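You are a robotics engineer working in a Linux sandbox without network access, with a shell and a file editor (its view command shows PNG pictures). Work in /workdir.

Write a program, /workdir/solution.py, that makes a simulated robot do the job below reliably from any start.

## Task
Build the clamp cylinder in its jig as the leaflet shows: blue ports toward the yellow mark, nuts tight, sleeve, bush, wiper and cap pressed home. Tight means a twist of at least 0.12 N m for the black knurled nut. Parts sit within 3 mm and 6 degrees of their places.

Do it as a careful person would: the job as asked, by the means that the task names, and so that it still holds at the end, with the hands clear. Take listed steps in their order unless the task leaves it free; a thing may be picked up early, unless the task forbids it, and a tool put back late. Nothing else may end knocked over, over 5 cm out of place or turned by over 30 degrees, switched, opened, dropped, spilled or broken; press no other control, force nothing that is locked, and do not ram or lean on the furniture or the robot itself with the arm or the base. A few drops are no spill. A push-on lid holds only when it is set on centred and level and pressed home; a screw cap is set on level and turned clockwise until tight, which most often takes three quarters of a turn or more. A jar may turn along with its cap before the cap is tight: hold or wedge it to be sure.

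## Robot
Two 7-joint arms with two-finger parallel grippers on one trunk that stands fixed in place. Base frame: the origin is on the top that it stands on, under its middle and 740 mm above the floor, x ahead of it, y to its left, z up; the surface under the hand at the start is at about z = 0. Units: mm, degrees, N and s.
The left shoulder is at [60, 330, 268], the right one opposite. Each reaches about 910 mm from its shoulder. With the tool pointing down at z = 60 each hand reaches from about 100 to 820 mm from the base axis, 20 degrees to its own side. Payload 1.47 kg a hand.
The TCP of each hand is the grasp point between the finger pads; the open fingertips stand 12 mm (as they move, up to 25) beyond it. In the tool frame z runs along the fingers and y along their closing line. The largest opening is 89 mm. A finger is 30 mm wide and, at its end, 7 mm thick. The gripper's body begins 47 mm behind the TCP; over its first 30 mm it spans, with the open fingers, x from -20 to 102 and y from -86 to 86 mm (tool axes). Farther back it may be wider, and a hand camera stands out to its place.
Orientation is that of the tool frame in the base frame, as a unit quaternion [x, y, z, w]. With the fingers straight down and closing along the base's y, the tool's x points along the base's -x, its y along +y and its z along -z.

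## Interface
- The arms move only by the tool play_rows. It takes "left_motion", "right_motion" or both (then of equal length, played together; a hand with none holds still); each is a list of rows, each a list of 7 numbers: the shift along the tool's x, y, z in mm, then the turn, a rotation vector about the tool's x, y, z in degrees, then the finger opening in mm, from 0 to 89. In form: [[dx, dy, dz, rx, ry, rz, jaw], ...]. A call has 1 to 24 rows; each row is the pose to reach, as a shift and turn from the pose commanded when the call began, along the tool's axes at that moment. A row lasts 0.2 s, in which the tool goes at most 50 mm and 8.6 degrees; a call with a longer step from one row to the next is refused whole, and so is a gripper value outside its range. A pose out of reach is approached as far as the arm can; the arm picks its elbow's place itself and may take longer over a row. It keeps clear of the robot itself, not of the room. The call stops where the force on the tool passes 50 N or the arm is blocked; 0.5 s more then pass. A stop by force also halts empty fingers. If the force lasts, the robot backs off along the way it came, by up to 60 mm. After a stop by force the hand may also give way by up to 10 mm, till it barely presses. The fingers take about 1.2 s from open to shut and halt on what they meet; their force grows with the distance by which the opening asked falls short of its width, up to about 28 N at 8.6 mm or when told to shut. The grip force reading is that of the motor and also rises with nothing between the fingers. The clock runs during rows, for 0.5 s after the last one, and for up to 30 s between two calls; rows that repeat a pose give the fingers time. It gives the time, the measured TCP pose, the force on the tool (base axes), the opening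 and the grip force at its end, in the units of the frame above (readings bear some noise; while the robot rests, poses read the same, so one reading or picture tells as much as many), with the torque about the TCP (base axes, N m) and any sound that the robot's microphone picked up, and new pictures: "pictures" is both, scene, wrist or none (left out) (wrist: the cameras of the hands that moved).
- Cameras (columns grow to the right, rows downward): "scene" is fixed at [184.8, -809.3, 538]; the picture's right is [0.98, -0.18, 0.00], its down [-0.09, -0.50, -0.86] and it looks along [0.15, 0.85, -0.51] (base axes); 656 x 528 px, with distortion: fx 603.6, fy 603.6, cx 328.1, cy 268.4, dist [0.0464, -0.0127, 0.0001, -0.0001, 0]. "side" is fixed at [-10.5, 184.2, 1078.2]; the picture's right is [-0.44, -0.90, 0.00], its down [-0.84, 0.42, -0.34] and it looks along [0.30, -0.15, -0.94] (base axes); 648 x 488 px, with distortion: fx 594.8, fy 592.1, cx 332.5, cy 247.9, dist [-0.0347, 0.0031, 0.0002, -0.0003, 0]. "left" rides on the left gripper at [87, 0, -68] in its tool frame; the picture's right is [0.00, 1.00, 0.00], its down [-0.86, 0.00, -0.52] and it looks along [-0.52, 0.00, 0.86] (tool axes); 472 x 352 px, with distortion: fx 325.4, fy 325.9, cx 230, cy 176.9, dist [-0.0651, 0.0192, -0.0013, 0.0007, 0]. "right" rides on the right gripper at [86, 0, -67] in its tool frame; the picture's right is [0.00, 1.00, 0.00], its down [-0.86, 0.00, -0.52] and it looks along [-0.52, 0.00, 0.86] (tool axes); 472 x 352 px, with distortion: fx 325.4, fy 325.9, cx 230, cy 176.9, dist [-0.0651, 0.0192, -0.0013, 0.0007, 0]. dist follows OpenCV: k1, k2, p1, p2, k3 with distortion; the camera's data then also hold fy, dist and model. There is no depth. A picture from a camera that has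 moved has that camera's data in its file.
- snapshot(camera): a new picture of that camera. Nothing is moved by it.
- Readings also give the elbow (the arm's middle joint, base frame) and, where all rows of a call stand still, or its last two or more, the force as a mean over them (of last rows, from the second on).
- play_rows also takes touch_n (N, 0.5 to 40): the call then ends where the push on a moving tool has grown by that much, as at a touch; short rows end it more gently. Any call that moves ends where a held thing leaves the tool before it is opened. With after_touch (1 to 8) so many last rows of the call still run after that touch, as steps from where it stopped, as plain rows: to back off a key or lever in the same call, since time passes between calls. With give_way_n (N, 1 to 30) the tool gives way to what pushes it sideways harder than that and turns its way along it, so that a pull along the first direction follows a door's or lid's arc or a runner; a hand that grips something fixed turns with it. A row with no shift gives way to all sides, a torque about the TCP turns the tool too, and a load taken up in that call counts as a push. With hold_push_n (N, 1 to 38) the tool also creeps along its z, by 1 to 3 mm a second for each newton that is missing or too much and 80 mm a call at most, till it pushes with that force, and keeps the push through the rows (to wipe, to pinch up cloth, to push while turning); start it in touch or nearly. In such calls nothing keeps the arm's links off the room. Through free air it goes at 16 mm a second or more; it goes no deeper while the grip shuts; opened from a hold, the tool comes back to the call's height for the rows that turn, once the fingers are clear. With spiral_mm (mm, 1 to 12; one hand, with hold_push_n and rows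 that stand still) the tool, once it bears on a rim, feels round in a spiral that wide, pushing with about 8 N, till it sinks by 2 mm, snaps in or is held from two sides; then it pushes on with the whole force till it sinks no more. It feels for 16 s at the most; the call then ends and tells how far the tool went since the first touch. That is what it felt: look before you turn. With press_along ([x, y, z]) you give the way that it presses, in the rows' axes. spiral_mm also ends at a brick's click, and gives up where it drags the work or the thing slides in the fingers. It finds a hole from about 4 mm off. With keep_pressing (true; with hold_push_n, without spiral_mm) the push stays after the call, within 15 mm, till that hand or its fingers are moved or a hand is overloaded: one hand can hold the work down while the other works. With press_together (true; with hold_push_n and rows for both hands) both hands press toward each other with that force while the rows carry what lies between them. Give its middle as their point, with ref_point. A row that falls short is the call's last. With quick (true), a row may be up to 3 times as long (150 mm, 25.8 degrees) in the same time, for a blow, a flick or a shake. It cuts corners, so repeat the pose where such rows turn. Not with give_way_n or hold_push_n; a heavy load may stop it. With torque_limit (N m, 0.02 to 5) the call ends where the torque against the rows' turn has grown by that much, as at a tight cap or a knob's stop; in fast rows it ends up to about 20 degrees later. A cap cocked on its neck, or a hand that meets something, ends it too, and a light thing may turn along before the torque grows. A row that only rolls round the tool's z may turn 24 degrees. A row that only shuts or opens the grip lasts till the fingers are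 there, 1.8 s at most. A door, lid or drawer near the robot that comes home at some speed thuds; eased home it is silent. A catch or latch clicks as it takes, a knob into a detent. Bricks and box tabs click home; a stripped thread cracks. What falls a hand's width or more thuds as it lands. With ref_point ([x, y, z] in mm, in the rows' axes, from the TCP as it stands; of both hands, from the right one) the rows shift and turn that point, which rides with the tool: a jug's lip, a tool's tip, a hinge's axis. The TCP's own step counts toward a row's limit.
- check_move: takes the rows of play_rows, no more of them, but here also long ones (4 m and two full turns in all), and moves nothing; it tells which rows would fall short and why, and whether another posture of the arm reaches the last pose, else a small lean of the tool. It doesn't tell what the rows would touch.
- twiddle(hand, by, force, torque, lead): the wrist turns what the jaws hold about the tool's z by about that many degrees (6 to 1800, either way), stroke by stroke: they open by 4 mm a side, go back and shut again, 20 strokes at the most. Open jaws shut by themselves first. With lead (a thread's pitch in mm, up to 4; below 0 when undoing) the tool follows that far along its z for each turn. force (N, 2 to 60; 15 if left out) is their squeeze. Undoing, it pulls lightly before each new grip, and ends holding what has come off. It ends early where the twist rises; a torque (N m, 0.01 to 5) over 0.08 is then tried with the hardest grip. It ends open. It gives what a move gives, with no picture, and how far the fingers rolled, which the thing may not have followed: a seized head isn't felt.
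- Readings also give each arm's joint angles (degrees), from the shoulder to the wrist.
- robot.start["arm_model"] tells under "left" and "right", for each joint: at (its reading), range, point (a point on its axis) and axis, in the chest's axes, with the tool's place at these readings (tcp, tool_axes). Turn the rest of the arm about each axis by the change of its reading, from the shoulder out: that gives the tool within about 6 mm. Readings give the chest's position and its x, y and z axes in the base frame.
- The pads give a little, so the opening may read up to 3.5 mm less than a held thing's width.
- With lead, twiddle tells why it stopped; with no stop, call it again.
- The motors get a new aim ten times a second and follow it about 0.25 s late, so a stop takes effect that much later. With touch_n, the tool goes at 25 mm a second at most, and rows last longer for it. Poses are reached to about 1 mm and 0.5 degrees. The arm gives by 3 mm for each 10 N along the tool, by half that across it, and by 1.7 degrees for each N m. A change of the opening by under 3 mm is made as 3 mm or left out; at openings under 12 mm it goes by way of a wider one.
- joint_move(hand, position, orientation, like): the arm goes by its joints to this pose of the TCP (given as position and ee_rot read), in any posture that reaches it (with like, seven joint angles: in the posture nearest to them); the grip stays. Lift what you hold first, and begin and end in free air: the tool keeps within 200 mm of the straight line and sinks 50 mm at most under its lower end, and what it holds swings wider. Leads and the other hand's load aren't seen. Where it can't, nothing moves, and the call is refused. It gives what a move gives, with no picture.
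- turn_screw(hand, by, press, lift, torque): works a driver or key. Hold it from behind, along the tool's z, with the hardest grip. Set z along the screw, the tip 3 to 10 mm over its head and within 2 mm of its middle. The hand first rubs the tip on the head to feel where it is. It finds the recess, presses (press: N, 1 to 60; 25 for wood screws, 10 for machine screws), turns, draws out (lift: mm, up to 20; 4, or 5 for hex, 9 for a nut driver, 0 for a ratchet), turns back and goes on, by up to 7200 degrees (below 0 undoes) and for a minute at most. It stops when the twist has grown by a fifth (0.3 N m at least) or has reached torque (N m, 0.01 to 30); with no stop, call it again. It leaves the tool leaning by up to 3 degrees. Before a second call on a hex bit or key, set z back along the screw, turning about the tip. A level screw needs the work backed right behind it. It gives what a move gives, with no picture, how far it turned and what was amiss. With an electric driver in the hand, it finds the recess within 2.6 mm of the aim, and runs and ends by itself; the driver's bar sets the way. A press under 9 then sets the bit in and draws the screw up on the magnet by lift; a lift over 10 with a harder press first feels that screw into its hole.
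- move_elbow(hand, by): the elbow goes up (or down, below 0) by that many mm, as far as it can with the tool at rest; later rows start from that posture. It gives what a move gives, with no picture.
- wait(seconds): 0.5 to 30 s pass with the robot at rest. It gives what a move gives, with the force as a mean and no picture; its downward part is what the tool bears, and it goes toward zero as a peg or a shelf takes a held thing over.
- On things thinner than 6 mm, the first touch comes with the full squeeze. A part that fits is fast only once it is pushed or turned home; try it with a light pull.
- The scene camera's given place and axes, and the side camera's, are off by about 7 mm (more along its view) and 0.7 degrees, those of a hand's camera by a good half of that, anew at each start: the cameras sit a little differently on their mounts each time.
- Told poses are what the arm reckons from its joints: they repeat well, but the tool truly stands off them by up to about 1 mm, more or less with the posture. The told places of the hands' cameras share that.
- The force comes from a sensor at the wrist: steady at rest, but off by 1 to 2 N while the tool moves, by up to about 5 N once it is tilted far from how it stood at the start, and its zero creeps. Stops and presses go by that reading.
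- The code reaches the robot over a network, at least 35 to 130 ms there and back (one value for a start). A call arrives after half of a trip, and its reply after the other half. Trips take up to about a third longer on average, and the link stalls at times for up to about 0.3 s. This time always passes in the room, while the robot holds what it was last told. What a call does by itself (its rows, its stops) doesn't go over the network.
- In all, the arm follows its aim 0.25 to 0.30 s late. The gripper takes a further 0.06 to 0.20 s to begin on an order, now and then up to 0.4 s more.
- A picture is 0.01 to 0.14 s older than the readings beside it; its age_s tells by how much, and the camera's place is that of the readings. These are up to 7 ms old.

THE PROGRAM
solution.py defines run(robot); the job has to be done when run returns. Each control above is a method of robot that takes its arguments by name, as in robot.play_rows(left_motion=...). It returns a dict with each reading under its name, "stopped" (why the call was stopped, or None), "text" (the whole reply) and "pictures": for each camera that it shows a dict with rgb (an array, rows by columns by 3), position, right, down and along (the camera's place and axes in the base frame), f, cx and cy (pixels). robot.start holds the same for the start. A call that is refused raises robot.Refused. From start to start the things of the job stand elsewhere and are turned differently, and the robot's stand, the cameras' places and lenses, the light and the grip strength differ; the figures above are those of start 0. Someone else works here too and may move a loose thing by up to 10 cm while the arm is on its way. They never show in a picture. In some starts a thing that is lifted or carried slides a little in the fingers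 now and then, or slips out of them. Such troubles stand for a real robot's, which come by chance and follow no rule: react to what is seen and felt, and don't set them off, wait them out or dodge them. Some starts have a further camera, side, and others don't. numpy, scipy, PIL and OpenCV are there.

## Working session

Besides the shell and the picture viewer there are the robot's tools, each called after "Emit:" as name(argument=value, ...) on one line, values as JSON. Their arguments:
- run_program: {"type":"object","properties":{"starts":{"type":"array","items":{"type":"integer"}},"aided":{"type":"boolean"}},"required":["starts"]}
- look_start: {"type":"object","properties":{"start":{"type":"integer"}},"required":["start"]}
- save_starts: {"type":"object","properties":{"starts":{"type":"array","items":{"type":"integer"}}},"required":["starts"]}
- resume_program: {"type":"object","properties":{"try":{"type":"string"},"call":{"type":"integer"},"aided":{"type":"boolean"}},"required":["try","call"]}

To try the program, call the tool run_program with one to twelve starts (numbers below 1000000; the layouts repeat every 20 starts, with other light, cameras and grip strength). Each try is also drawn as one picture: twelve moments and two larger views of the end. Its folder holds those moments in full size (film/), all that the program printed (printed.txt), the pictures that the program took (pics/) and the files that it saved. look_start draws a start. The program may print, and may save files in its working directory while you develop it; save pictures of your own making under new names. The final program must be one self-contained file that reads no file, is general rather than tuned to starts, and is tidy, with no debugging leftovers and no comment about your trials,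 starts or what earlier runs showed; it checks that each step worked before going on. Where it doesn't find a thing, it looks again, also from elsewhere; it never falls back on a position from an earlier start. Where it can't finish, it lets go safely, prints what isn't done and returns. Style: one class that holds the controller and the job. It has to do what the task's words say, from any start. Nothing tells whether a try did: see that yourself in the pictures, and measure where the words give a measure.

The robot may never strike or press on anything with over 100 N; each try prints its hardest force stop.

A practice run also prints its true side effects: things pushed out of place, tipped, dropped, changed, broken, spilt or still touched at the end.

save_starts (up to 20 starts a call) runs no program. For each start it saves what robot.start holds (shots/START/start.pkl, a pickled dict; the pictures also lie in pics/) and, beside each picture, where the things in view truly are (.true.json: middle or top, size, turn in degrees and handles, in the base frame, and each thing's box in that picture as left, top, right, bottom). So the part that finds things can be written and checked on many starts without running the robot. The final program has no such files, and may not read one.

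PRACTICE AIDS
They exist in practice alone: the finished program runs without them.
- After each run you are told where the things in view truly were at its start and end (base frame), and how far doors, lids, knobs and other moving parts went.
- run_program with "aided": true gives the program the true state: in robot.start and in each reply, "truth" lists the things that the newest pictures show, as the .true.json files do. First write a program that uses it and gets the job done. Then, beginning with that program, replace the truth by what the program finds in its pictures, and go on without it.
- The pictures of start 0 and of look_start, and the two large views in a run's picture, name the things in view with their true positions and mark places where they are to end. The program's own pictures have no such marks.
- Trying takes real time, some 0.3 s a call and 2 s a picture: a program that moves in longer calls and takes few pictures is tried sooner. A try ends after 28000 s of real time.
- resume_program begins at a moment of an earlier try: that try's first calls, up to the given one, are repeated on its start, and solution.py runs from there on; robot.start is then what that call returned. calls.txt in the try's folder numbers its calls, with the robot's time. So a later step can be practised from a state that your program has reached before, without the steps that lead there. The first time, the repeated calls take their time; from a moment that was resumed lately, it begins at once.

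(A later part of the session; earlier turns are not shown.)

View /workdir/tmp/m0.png

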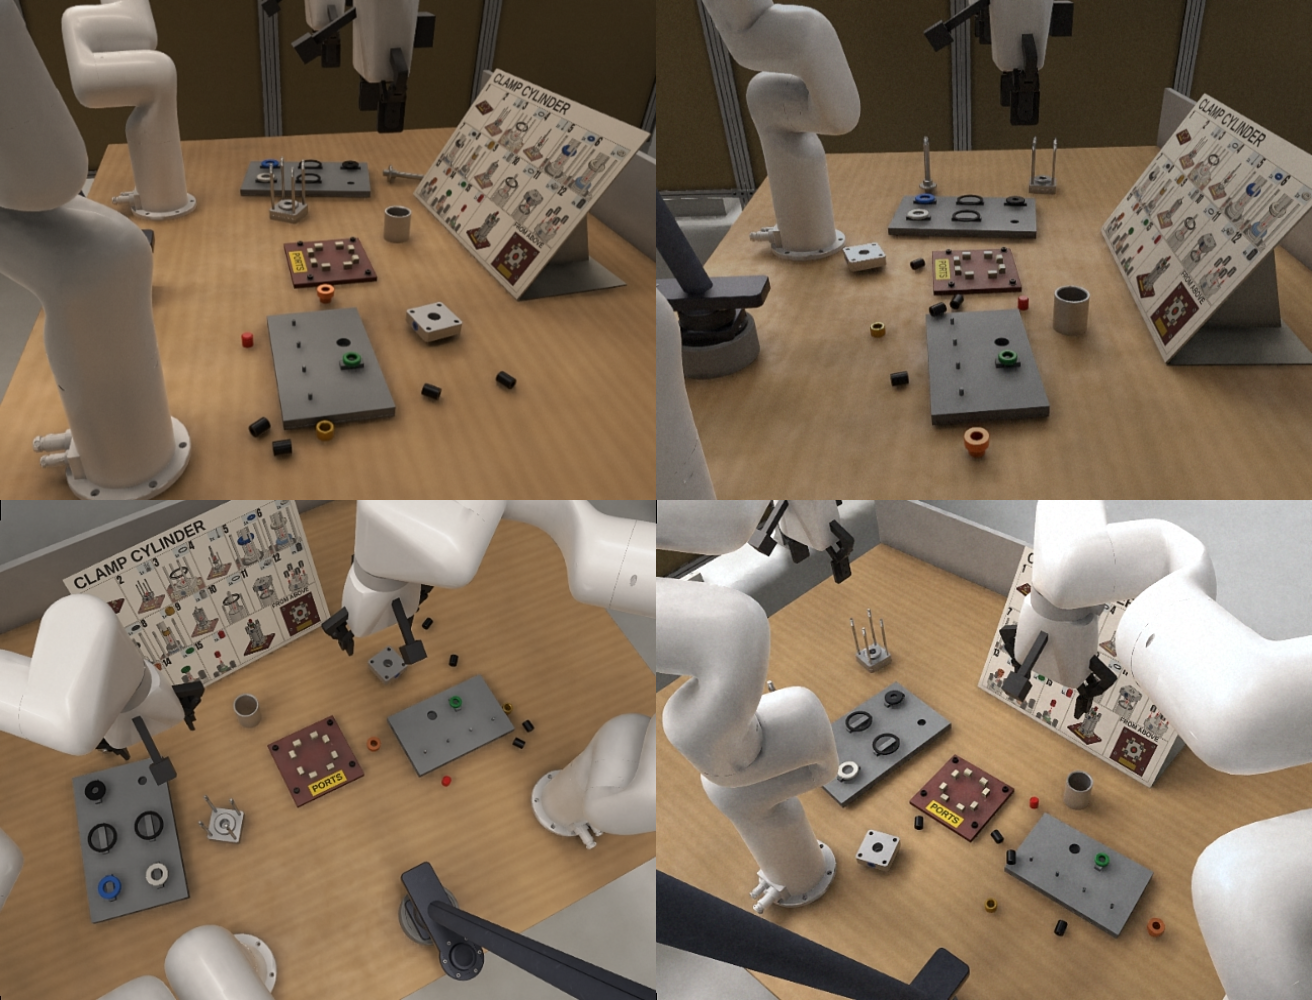

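View /workdir/tmp/m1.png

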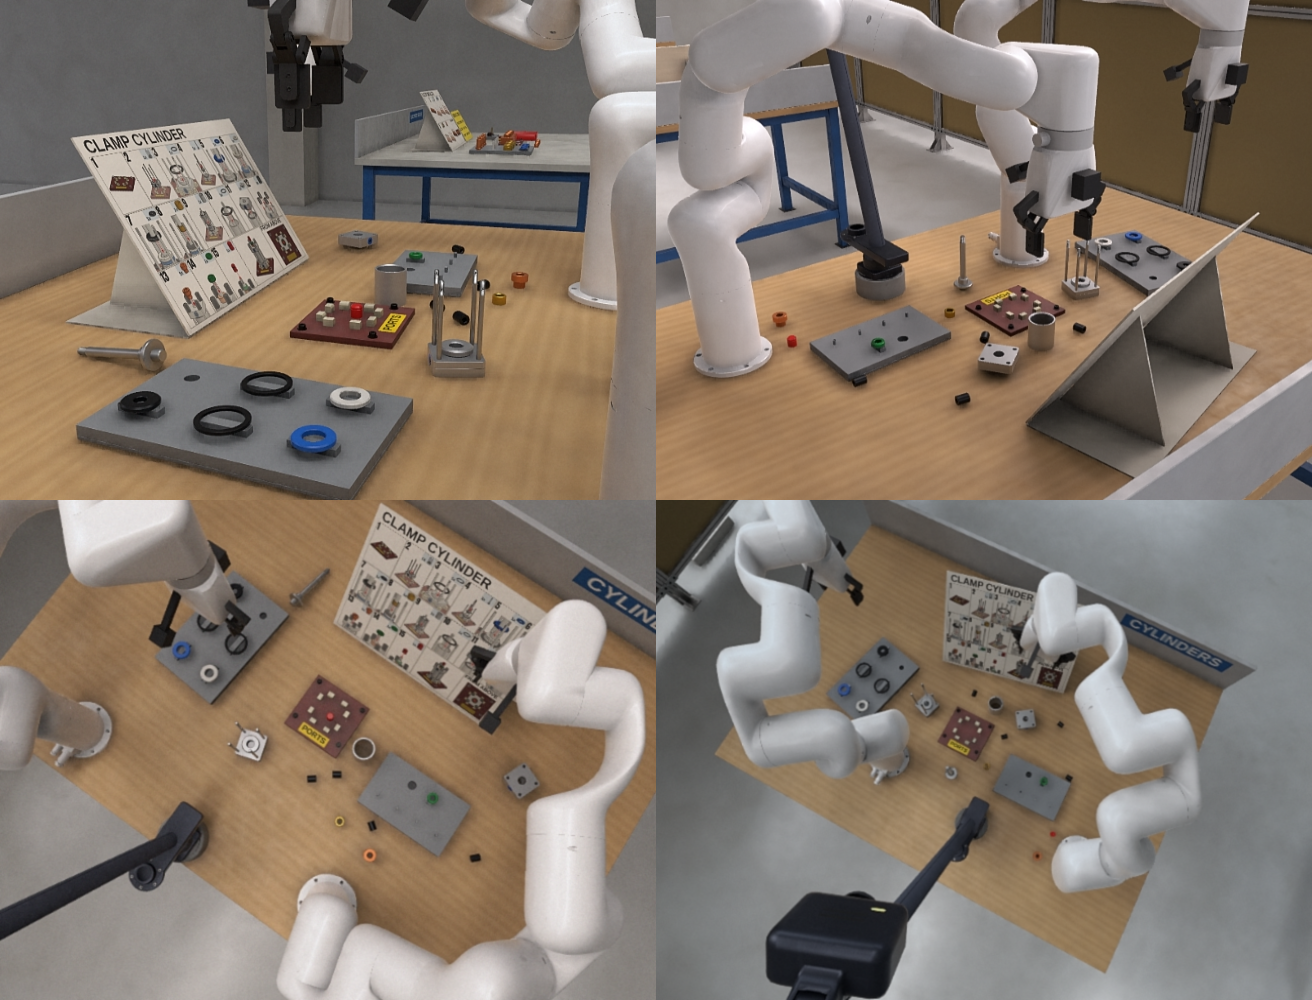

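```bash
cd /workdir; cat > tmp/tab.py <<'E'
import json,glob,sys
import numpy as np
def things(s):
    out=[]
    for f in sorted(glob.glob(f'shots/{s}/pics/*.true.json')):
        for t in json.load(open(f))['things']:
            if not any(o['name']==t['name'] and o['centre']==t['centre'] for o in out): out.append(t)
    return out
if __name__=='__main__':
    names={}
    for s in range(20):
        for t in things(s): names.setdefault(t['name'],[]).append((s,t))
    for n,l in names.items():
        print(n, l[0][1]['size'], set(tuple(t['size']) for s,t in l), set(k for s,t in l for k in t))
        print('   ', '; '.join(f"{s}:({t['centre'][0]:.0f},{t['centre'][1]:.0f},{t['centre'][2]:.0f}) y{t['yaw']:.0f} t{t['tilt']}" for s,t in l))
E
python3 tmp/tab.py
```

```text
end cover [58.0, 58.0, 117.0] {(58.0, 58.0, 117.0)} {'centre', 'foot_top_z', 'tilt', 'yaw', 'name', 'size', 'box'}
    0:(300,251,59) y146 t0; 1:(521,584,59) y168 t0; 2:(244,-1,59) y107 t0; 3:(265,307,59) y163 t0; 4:(551,-102,59) y100 t0; 5:(526,271,59) y-13 t0; 6:(164,218,59) y-68 t0; 7:(433,387,59) y167 t0; 8:(471,239,59) y144 t0; 9:(311,322,59) y-113 t0; 10:(452,128,59) y139 t0; 11:(312,41,59) y-168 t0; 12:(253,-153,59) y19 t0; 13:(536,385,59) y9 t0; 14:(209,313,59) y-72 t0; 15:(511,224,59) y7 t0; 16:(345,29,59) y146 t0; 17:(344,361,59) y43 t0; 18:(494,-141,59) y142 t0; 19:(497,321,59) y-67 t0
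piston rod [39.0, 39.0, 127.0] {(39.0, 39.0, 127.0)} {'centre', 'foot_top_z', 'tilt', 'yaw', 'name', 'size', 'box'}
    0:(589,384,13) y77 t97; 1:(271,593,64) y-178 t0; 2:(620,104,13) y72 t97; 3:(106,130,64) y35 t0; 4:(352,404,64) y-87 t0; 5:(359,232,64) y-166 t0; 6:(492,441,64) y-39 t0; 7:(492,255,64) y81 t0; 8:(220,259,64) y169 t0; 9:(136,540,64) y-166 t0; 10:(331,156,64) y-71 t0; 11:(471,11,64) y69 t0; 12:(349,-71,64) y-113 t0; 13:(533,221,64) y-158 t0; 14:(435,102,64) y-143 t0; 15:(181,388,64) y173 t0; 16:(451,28,64) y172 t0; 17:(481,411,64) y-92 t0; 18:(282,247,64) y-6 t0; 19:(575,609,64) y109 t0
black gasket [52.0, 52.0, 4.0] {(52.0, 52.0, 4.0)} {'centre', 'foot_top_z', 'tilt', 'yaw', 'name', 'size', 'box'}
    0:(374,456,28) y-101 t0; 0:(358,374,28) y-101 t0; 1:(354,465,28) y-98 t0; 1:(341,382,28) y-98 t0; 2:(417,242,28) y-95 t0; 2:(410,159,28) y-95 t0; 3:(270,549,28) y-103 t0; 3:(250,467,28) y-103 t0; 4:(297,263,28) y-111 t0; 4:(268,185,28) y-111 t0; 5:(302,472,28) y-105 t0; 5:(279,391,28) y-105 t0; 6:(310,648,28) y-77 t0; 6:(330,566,28) y-77 t0; 7:(381,577,28) y-85 t0; 7:(388,493,28) y-85 t0; 8:(249,527,28) y-88 t0; 8:(252,443,28) y-88 t0; 9:(415,531,28) y-102 t0; 9:(397,449,28) y-102 t0; 10:(462,361,28) y-88 t0; 10:(465,277,28) y-88 t0; 11:(345,285,28) y-64 t0; 11:(381,209,28) y-64 t0; 12:(246,173,28) y-67 t0; 12:(279,95,28) y-67 t0; 13:(330,350,28) y-107 t0; 13:(306,269,28) y-107 t0; 14:(295,541,28) y-64 t0; 14:(331,465,28) y-64 t0; 15:(434,445,28) y-113 t0; 15:(402,368,28) y-113 t0; 16:(397,276,28) y-68 t0; 16:(428,198,28) y-68 t0; 17:(291,588,28) y-111 t0; 17:(262,510,28) y-111 t0; 18:(197,-28,28) y-21 t0; 18:(275,-58,28) y-21 t0; 19:(278,583,28) y-80 t0; 19:(293,500,28) y-80 t0
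blue piston seal [39.0, 39.0, 6.0] {(39.0, 39.0, 6.0)} {'centre', 'foot_top_z', 'tilt', 'yaw', 'name', 'size', 'box'}
    0:(286,474,29) y-101 t0; 1:(265,478,29) y-98 t0; 2:(327,250,29) y-95 t0; 3:(182,570,29) y-103 t0; 4:(213,295,29) y-111 t0; 5:(215,496,29) y-105 t0; 6:(223,627,29) y-77 t0; 7:(291,570,29) y-85 t0; 8:(159,524,29) y-88 t0; 9:(328,551,29) y-102 t0; 10:(372,358,29) y-88 t0; 11:(264,246,29) y-64 t0; 12:(163,138,29) y-67 t0; 13:(244,376,29) y-107 t0; 14:(214,501,29) y-64 t0; 15:(351,480,29) y-113 t0; 16:(313,243,29) y-68 t0; 17:(207,620,29) y-111 t0; 18:(164,-112,29) y-21 t0; 19:(189,567,29) y-80 t0
white guide ring [39.0, 39.0, 6.0] {(39.0, 39.0, 6.0)} {'centre', 'foot_top_z', 'tilt', 'yaw', 'name', 'size', 'box'}
    0:(270,391,29) y-101 t0; 1:(252,395,29) y-98 t0; 2:(320,167,29) y-95 t0; 3:(163,488,29) y-103 t0; 4:(184,216,29) y-111 t0; 5:(192,415,29) y-105 t0; 6:(242,545,29) y-77 t0; 7:(298,486,29) y-85 t0; 8:(162,440,29) y-88 t0; 9:(309,469,29) y-102 t0; 10:(375,274,29) y-88 t0; 11:(300,170,29) y-64 t0; 12:(196,60,29) y-67 t0; 13:(219,296,29) y-107 t0; 14:(250,426,29) y-64 t0; 15:(319,402,29) y-113 t0; 16:(344,165,29) y-68 t0; 17:(178,541,29) y-111 t0; 18:(243,-142,29) y-21 t0; 19:(204,485,29) y-80 t0
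dark piston plate [38.0, 38.0, 6.0] {(38.0, 38.0, 6.0)} {'centre', 'foot_top_z', 'tilt', 'yaw', 'name', 'size', 'box'}
    0:(463,439,29) y-101 t0; 1:(443,452,29) y-98 t0; 2:(507,234,29) y-95 t0; 3:(357,528,29) y-103 t0; 4:(382,232,29) y-111 t0; 5:(388,448,29) y-105 t0; 6:(398,668,29) y-77 t0; 7:(471,584,29) y-85 t0; 8:(339,530,29) y-88 t0; 9:(503,512,29) y-102 t0; 10:(552,364,29) y-88 t0; 11:(426,324,29) y-64 t0; 12:(329,208,29) y-67 t0; 13:(416,323,29) y-107 t0; 14:(376,580,29) y-64 t0; 15:(517,410,29) y-113 t0; 16:(480,309,29) y-68 t0; 17:(376,557,29) y-111 t0; 18:(229,56,29) y-21 t0; 19:(367,599,29) y-80 t0
cylinder barrel [47.0, 47.0, 56.0] {(47.0, 47.0, 56.0)} {'centre', 'foot_top_z', 'tilt', 'yaw', 'name', 'size', 'box'}
    0:(482,125,28) y-18 t0; 1:(462,28,28) y-179 t0; 2:(371,-211,28) y54 t0; 3:(362,105,28) y-149 t0; 4:(532,13,28) y85 t0; 5:(546,29,28) y17 t0; 6:(370,145,28) y-52 t0; 7:(537,158,28) y-106 t0; 8:(202,152,28) y-57 t0; 9:(480,236,28) y-56 t0; 10:(275,46,28) y-5 t0; 11:(209,-45,28) y-125 t0; 12:(200,-408,28) y99 t0; 13:(212,102,28) y-112 t0; 14:(157,75,28) y-31 t0; 15:(178,103,28) y38 t0; 16:(529,-95,28) y-33 t0; 17:(429,-168,28) y-96 t0; 18:(637,156,28) y-98 t0; 19:(546,178,28) y-153 t0
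rod cover [58.0, 58.0, 27.0] {(58.0, 58.0, 27.0)} {'centre', 'foot_top_z', 'tilt', 'yaw', 'name', 'size', 'box'}
    0:(453,-164,14) y-77 t0; 1:(165,241,14) y-71 t0; 2:(512,-530,14) y-112 t0; 3:(369,1,14) y-55 t0; 4:(438,-333,14) y111 t0; 5:(545,120,14) y3 t0; 6:(240,-170,14) y-18 t0; 7:(462,1,14) y128 t0; 8:(478,-105,14) y85 t0; 9:(468,24,14) y5 t0; 10:(542,-100,14) y158 t0; 11:(331,-195,14) y16 t1; 12:(462,-374,14) y-114 t0; 13:(554,-53,14) y-78 t0; 14:(403,-47,14) y-41 t0; 15:(323,-179,14) y-103 t0; 16:(242,-193,14) y-94 t0; 17:(430,-55,14) y-2 t0; 18:(751,195,14) y-52 t0; 19:(511,-9,14) y114 t0
brass cushion sleeve [20.0, 20.0, 14.0] {(20.0, 20.0, 14.0)} {'centre', 'foot_top_z', 'tilt', 'yaw', 'name', 'size', 'box'}
    0:(270,-333,7) y-102 t0; 1:(199,32,7) y118 t0; 2:(218,-254,7) y168 t0; 3:(178,42,7) y173 t0; 4:(298,-72,7) y-70 t0; 5:(229,-185,7) y-179 t0; 6:(520,112,7) y-42 t0; 7:(345,323,7) y46 t0; 8:(528,-174,7) y50 t0; 9:(290,40,10) y68 t90; 10:(536,8,7) y-136 t0; 11:(547,-19,7) y137 t0; 12:(232,-572,7) y68 t0; 13:(429,-253,7) y176 t0; 14:(133,-59,7) y104 t0; 15:(362,-17,7) y60 t0; 16:(257,-432,7) y-45 t0; 17:(323,-192,7) y149 t0; 18:(574,-49,7) y174 t0; 19:(386,333,7) y144 t0
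bronze rod bush [26.0, 26.0, 23.0] {(26.0, 26.0, 23.0)} {'centre', 'foot_top_z', 'tilt', 'yaw', 'name', 'size', 'box'}
    0:(318,-61,12) y70 t0; 1:(315,-200,12) y-9 t0; 2:(196,-347,12) y170 t0; 3:(7,-221,12) y-45 t0; 4:(460,-217,12) y-97 t0; 5:(434,225,12) y30 t0; 6:(110,-84,12) y-2 t0; 7:(196,265,12) y120 t0; 8:(435,28,12) y33 t0; 9:(393,-202,12) y15 t0; 10:(301,-88,12) y-131 t0; 11:(570,-272,12) y-31 t0; 12:(243,-227,12) y-144 t0; 13:(509,141,12) y64 t0; 14:(157,198,12) y-68 t0; 15:(412,223,12) y-70 t0; 16:(397,-540,12) y140 t0; 17:(174,272,12) y-105 t0; 18:(618,-42,12) y95 t0; 19:(445,-128,12) y62 t0
green wiper ring [23.0, 23.0, 8.0] {(23.0, 23.0, 8.0)} {'centre', 'foot_top_z', 'tilt', 'yaw', 'name', 'size', 'box'}
    0:(320,-240,30) y-90 t0; 1:(362,-76,30) y-88 t0; 2:(370,-390,30) y-90 t0; 3:(216,-138,30) y-89 t0; 4:(271,-268,30) y-74 t0; 5:(412,-209,30) y-116 t0; 6:(394,-55,30) y-92 t0; 7:(295,-105,30) y-92 t0; 8:(280,-143,30) y-100 t0; 9:(210,-46,30) y-112 t0; 10:(491,-300,30) y-96 t0; 11:(362,-394,30) y-89 t0; 12:(370,-490,30) y-90 t0; 13:(370,-190,30) y-90 t0; 14:(265,-129,30) y-89 t0; 15:(492,-182,30) y-80 t0; 16:(400,-417,30) y-91 t0; 17:(320,-90,30) y-90 t0; 18:(839,13,30) y-12 t0; 19:(339,-62,30) y-88 t0
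red thread cap [16.0, 16.0, 18.0] {(16.0, 16.0, 18.0)} {'centre', 'foot_top_z', 'tilt', 'yaw', 'name', 'size', 'box'}
    0:(195,-151,9) y123 t0; 1:(405,84,9) y41 t0; 2:(393,-109,19) y90 t0; 3:(87,-236,9) y-99 t0; 4:(304,-217,9) y25 t0; 5:(342,-331,9) y-52 t0; 6:(495,-51,9) y148 t0; 7:(555,26,9) y9 t0; 8:(383,-72,9) y-172 t0; 9:(523,-156,9) y-42 t0; 10:(227,-317,9) y-56 t0; 11:(236,-279,9) y-54 t0; 12:(394,-199,19) y79 t0; 13:(253,-95,8) y110 t87; 14:(226,-110,27) y-167 t0; 15:(289,-309,9) y-129 t0; 16:(504,-274,9) y-58 t0; 17:(244,-197,9) y-141 t0; 18:(658,79,9) y57 t0; 19:(354,203,18) y-139 t87
black knurled nut [16.0, 16.0, 20.0] {(16.0, 16.0, 20.0)} {'centre', 'foot_top_z', 'tilt', 'yaw', 'name', 'size', 'box'}
    0:(408,-292,8) y-137 t90; 0:(506,-287,8) y-173 t90; 0:(220,-350,8) y81 t90; 1:(251,226,8) y-59 t90; 1:(281,49,26) y28 t90; 1:(232,-79,7) y101 t90; 2:(250,-317,7) y144 t90; 2:(298,-192,8) y34 t90; 2:(259,-152,8) y-161 t90; 3:(374,191,8) y-97 t90; 3:(411,-108,8) y-85 t90; 3:(290,36,8) y-3 t90; 4:(132,-174,10) y-166 t0; 4:(473,38,7) y14 t90; 4:(261,-173,26) y6 t90; 5:(211,90,8) y91 t90; 5:(304,-190,8) y128 t90; 5:(409,107,18) y-37 t90; 6:(320,-8,26) y172 t90; 6:(528,192,8) y-131 t90; 6:(213,126,8) y-107 t90; 7:(449,142,18) y-36 t90; 7:(208,75,8) y-38 t90; 7:(256,109,8) y134 t90; 8:(357,152,17) y-165 t90; 8:(286,-29,26) y-80 t90; 8:(345,45,8) y-33 t90; 9:(484,121,8) y-89 t90; 9:(343,83,18) y-27 t90; 9:(170,143,8) y72 t90; 10:(228,-24,8) y-36 t90; 10:(447,-150,8) y141 t90; 10:(405,-247,26) y114 t90; 11:(500,-382,8) y-25 t90; 11:(528,-433,8) y30 t90; 11:(424,-343,8) y14 t90; 12:(480,-202,8) y125 t90; 12:(284,-622,8) y126 t90; 12:(379,-396,26) y175 t90; 13:(251,-177,8) y111 t90; 13:(513,12,8) y62 t90; 13:(376,-308,8) y1 t90; 14:(199,248,8) y-11 t90; 14:(323,-112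,8) y-70 t90; 14:(287,144,18) y-138 t90; 15:(242,197,8) y-5 t90; 15:(434,-176,26) y-15 t90; 15:(275,24,8) y-6 t90; 16:(381,-230,8) y-159 t90; 16:(308,-311,26) y-1 t90; 16:(244,-96,8) y-142 t90; 17:(459,283,8) y107 t90; 17:(211,-83,8) y37 t90; 17:(194,-123,8) y-46 t90; 18:(609,60,18) y-15 t90; 18:(557,145,7) y47 t90; 18:(798,78,7) y80 t90; 19:(398,-98,7) y44 t90; 19:(437,91,8) y130 t90; 19:(508,-156,8) y108 t90
```

```bash
cd /workdir; python3 -c "
import pickle, numpy as np, cv2
from PIL import Image
ims=[]
for s in range(4,20):
    d=pickle.load(open(f'shots/{s}/start.pkl','rb'))
    p=d['pictures']['side']
    # rectify to z=10 plane, top view
    xs=np.arange(720,0,-1.6); ys=np.arange(750,-750,-1.6)
    X,Y=np.meshgrid(xs,ys,indexing='ij')
    P=np.stack([X,Y,np.full_like(X,10)],-1).reshape(-1,3)
    R=np.array([p['right'],p['down'],p['along']])
    K=np.array([[p['f'],0,p['cx']],[0,p['fy'],p['cy']],[0,0,1]])
    uv,_=cv2.projectPoints((P-p['position'])@R.T,np.zeros(3),np.zeros(3),K,p['dist'])
    uv=uv.reshape(X.shape+(2,)).astype(np.float32)
    im=cv2.remap(p['rgb'],uv[...,0],uv[...,1],cv2.INTER_CUBIC)
    cv2.putText(im,str(s),(5,30),0,1,(255,255,0),2)
    ims.append(im)
for k in range(2):
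    Image.fromarray(np.vstack([np.hstack(ims[8*k+2*i:8*k+2*i+2]) for i in range(4)])).save(f'tmp/top{k}.png')
"
```

```text
(no output)
```

View /workdir/tmp/top0.png

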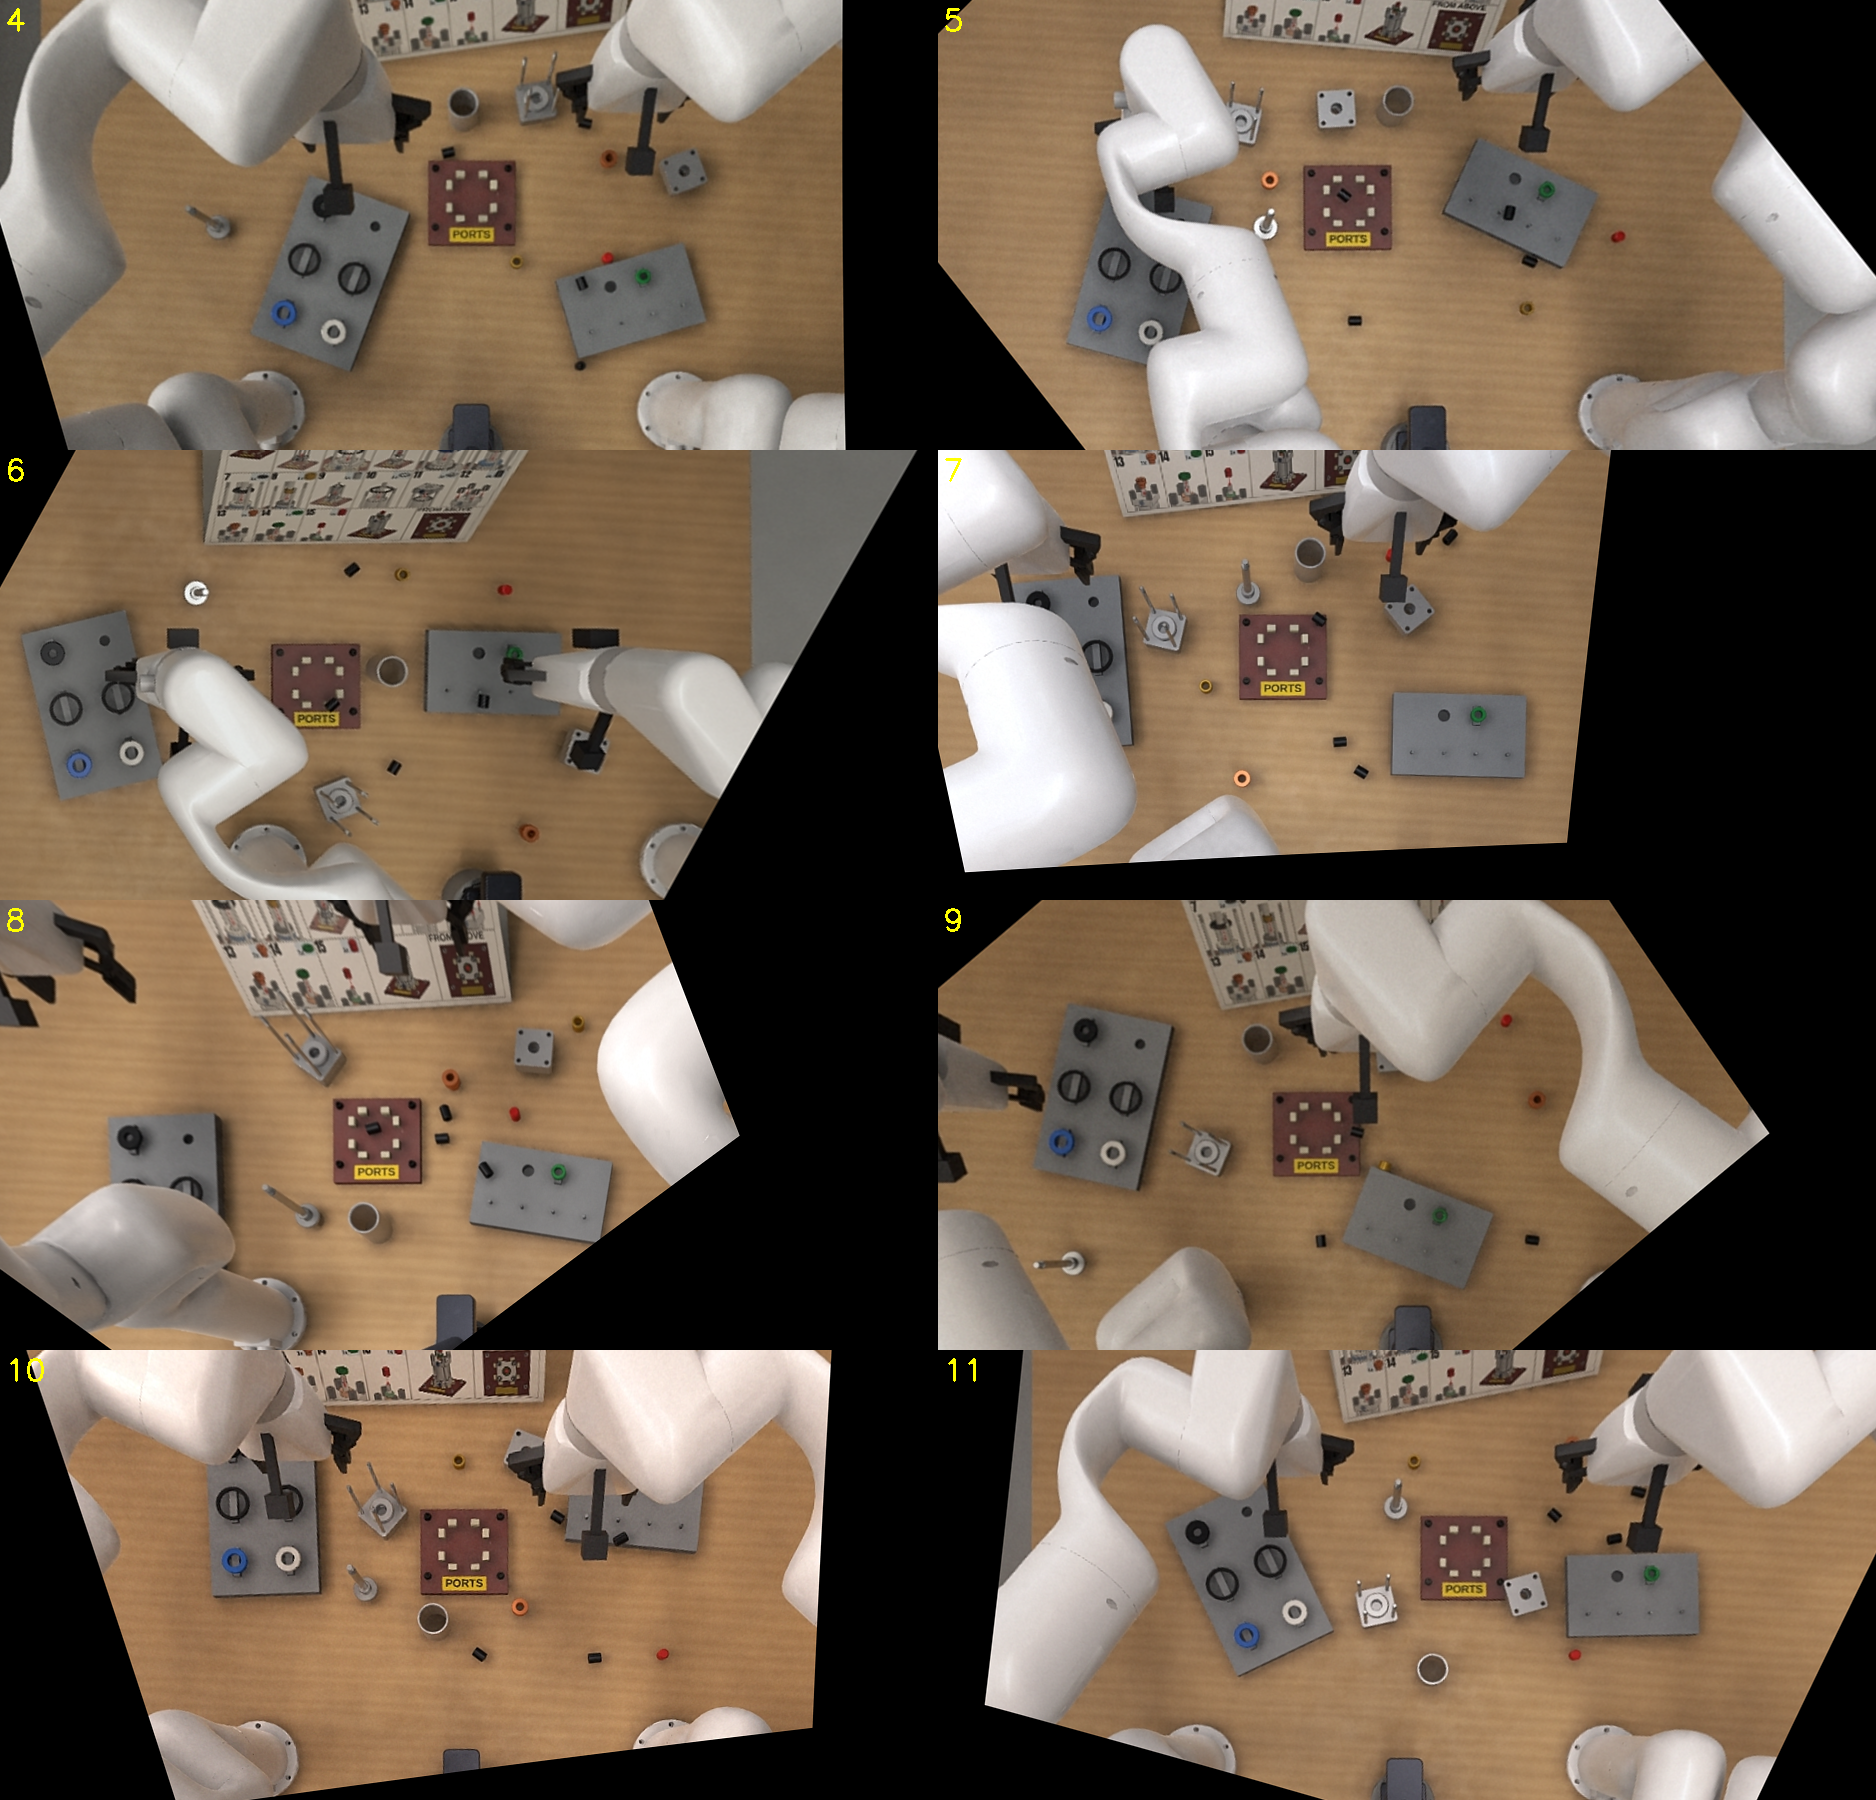

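View /workdir/tmp/top1.png

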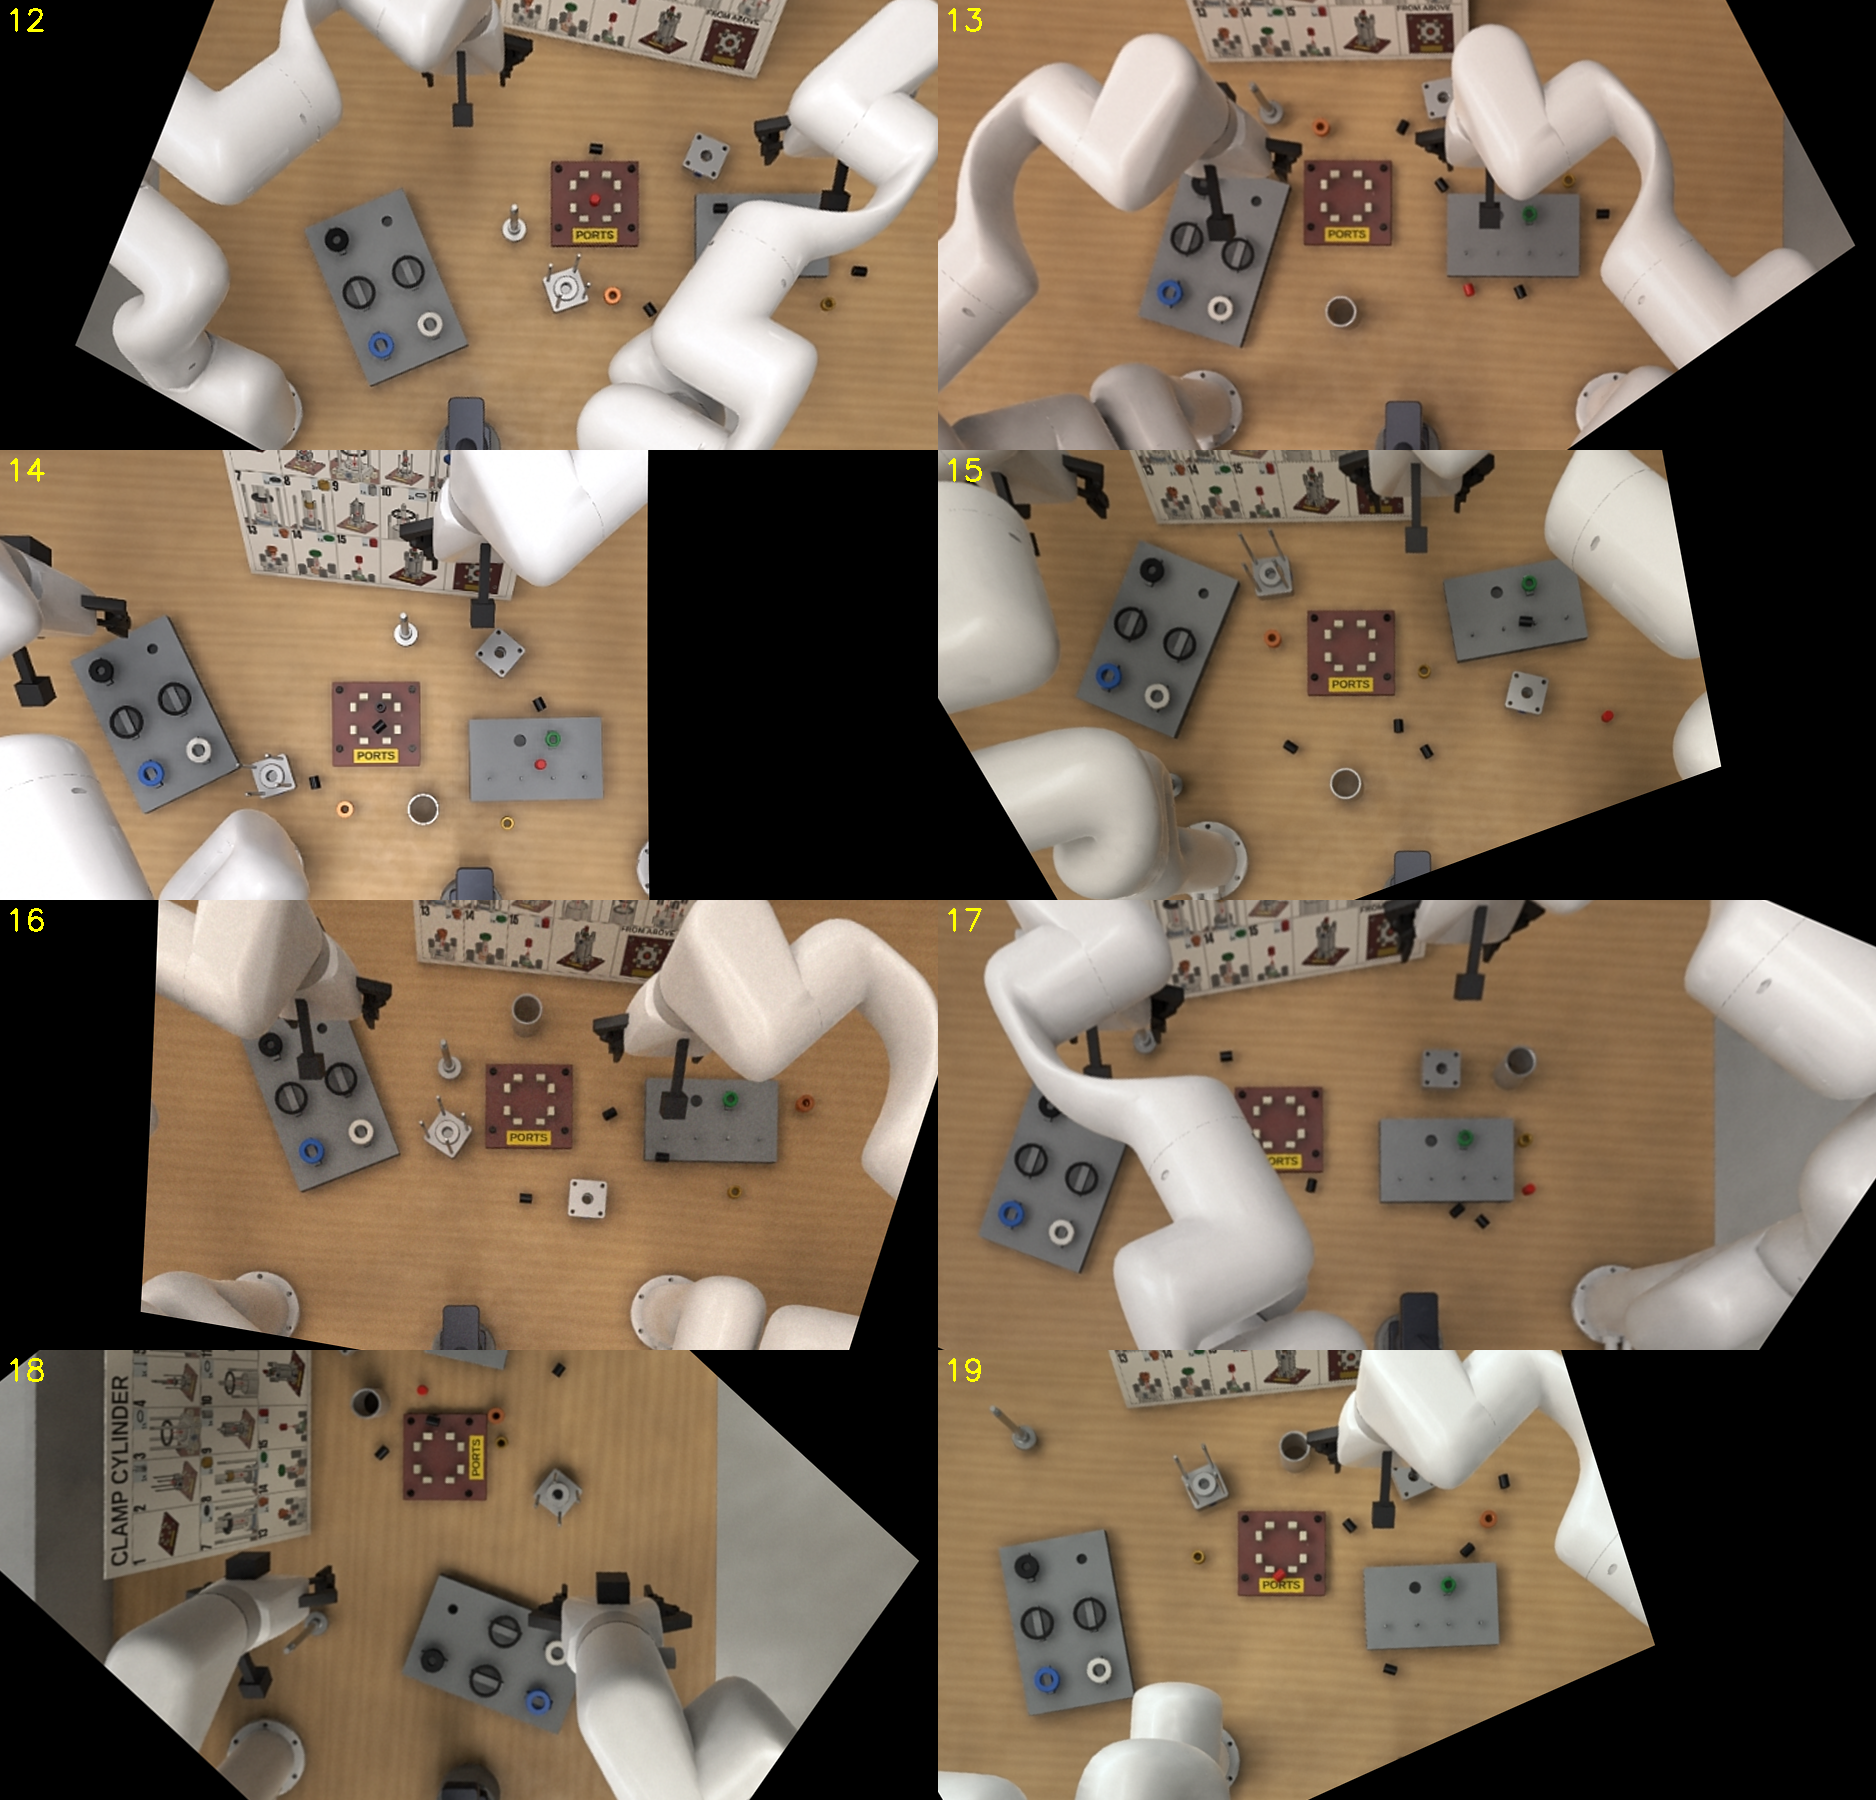

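```bash
cd /workdir; cat > tmp/geo.py <<'E'
import numpy as np, cv2, pickle, json
def KD(p):
    return np.array([[p['f'],0,p['cx']],[0,p.get('fy',p['f']),p['cy']],[0,0,1.]]), np.array(p.get('dist',np.zeros(5)),float)
def ray(p,uv):
    K,D=KD(p)
    n=cv2.undistortPoints(np.array(uv,float).reshape(-1,1,2),K,D).reshape(-1,2)
    R=np.array([p['right'],p['down'],p['along']])
    d=np.c_[n,np.ones(len(n))]@R
    return d/np.linalg.norm(d,axis=1)[:,None]
def onz(p,uv,z):
    d=ray(p,uv); o=np.array(p['position'])
    return o+d*((z-o[2])/d[:,2])[:,None]
def proj(p,P):
    K,D=KD(p); R=np.array([p['right'],p['down'],p['along']])
    uv,_=cv2.projectPoints((np.array(P,float).reshape(-1,3)-np.array(p['position']))@R.T,np.zeros(3),np.zeros(3),K,D)
    return uv.reshape(-1,2)
def tri(obs):
    A=np.zeros((3,3));b=np.zeros(3)
    for p,uv in obs:
        d=ray(p,uv)[0];M=np.eye(3)-np.outer(d,d);A+=M;b+=M@np.array(p['position'])
    return np.linalg.solve(A,b)
def load(path):
    p=json.load(open(path.replace('.png','.json')))
    p['rgb']=cv2.imread(path)[...,::-1].copy()
    return p
E
python3 -c "
import sys; sys.path.insert(0,'tmp')
from geo import *
P=pickle.load(open('shots/0/start.pkl','rb'))['pictures']
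print(tri([(P['scene'],(494,73)),(P['side'],(63,76))]))
print(onz(P['scene'],[(415,203),(520,315)],0), onz(P['right'],[(206,223)],0), onz(P['left'],[(248,209)],0))
print(ray(P['scene'],[(648,134)]))
"

```

```text
[714.77855023 315.7385923  268.82259279]
[[ 583.04018614  331.8469822     0.        ]
 [ 615.89258433 -101.72491448    0.        ]] [[ 604.95227541 -113.69696803    0.        ]] [[574.69892102 296.13701112   0.        ]]
[[ 0.5993285   0.75151399 -0.27573914]]
```

```bash
cd /workdir; cat > devlib.py <<'E'
import numpy as np, math, pickle, os
from scipy.spatial.transform import Rotation as Rot
def down(yaw=0.0, tilt=0.0):
    """tool pointing down; yaw about base z; tilt>0 swings the fingers forward."""
    R0=np.array([[-1,0,0],[0,1,0],[0,0,-1.]])
    return Rot.from_euler('z',yaw,degrees=True).as_matrix()@Rot.from_euler('y',-tilt,degrees=True).as_matrix()@R0
class Dev:
    def __init__(s,robot):
        s.r=robot; s.last=robot.start
        s.p={h:np.array(s.last[h+'_position'],float) for h in('left','right')}
        s.R={h:Rot.from_quat(s.last[h+'_ee_rot']).as_matrix() for h in('left','right')}
        s.jaw={h:89.0 if s.last[h+'_grip_width']>87 else s.last[h+'_grip_width'] for h in('left','right')}
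    def meas(s,h):
        return np.array(s.last[h+'_position'],float), Rot.from_quat(s.last[h+'_ee_rot']).as_matrix()
    def sync(s,h): s.p[h],s.R[h]=s.meas(h)
    def move(s,h,p=None,R=None,jaw=None,step=40,ang=8,hold=0,**kw):
        p=s.p[h] if p is None else np.array(p,float); R=s.R[h] if R is None else R
        jaw=s.jaw[h] if jaw is None else jaw
        p0,R0=s.p[h].copy(),s.R[h].copy()
        rv=Rot.from_matrix(R0.T@R).as_rotvec()
        n=max(1,math.ceil(np.linalg.norm(p-p0)/step),math.ceil(np.degrees(np.linalg.norm(rv))/ang))
        poses=[(p0+(p-p0)*k/n,R0@Rot.from_rotvec(rv*k/n).as_matrix()) for k in range(1,n+1)]
        poses+=[poses[-1]]*hold
        while poses:
            ch,poses=poses[:24],poses[24:]
            rows=[[*(s.R[h].T@(q-s.p[h])),*Rot.from_matrix(s.R[h].T@Q).as_rotvec(degrees=True),jaw] for q,Q in ch]
            k=dict(kw)
            if poses: k.pop('pictures',None)
            s.last=s.r.play_rows(**{h+'_motion':[[float(x) for x in r] for r in rows]},**k)
            s.jaw[h]=jaw
            s.p[h],s.R[h]=ch[-1]
            if s.last['stopped']:
                print('STOP',s.last['stopped']); s.sync(h); break
        return s.last
    def show(s,h,tag=''):
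        l=s.last; p,R=s.meas(h)
        print(tag,'t',l['time'],'pos',p,'err',(p-s.p[h]).round(1),'rot err',Rot.from_matrix(R@s.R[h].T).as_rotvec(degrees=True).round(2),'F',l[h+'_force'],'T',l[h+'_ft_torque'],'w',l[h+'_grip_width'],'g',l[h+'_grasp_force'],'J',l[h+'_joint angles'])
E
cat > solution.py <<'E'
import os,sys
def run(robot):
    print(os.getcwd(), __file__, os.listdir('.'))
    sys.path.insert(0,'/workdir')
    import numpy as np
    from devlib import Dev,down
    d=Dev(robot)
    print([m for m in dir(robot) if not m.startswith('_')])
    BL=np.array([580.,335,0]); BR=np.array([610.,-108,0]); TL=np.array([715.,340,270])
    ex=BR-BL; up=TL-BL
    n=np.cross(ex,up); n/=np.linalg.norm(n); print(n)
    d.move('left',[300,480,330])
    tilt=25
    R=down(4,tilt)
    for v in (0.8,0.5,0.2):
        for u in (0.2,0.5,0.8) if v!=0.5 else (0.8,0.5,0.2):
            c=BL+ex*u+up*v
            along=R@np.array([-0.52,0,0.86]); dn=R@np.array([-0.86,0,-0.52])
            cam=c-along*175+dn*25
            tcp=cam-R@np.array([86,0,-67])
            r=d.move('right',tcp,R,hold=1,pictures='wrist')
            d.show('right')
    print(r['text'])
E
```

```text
(no output)
```

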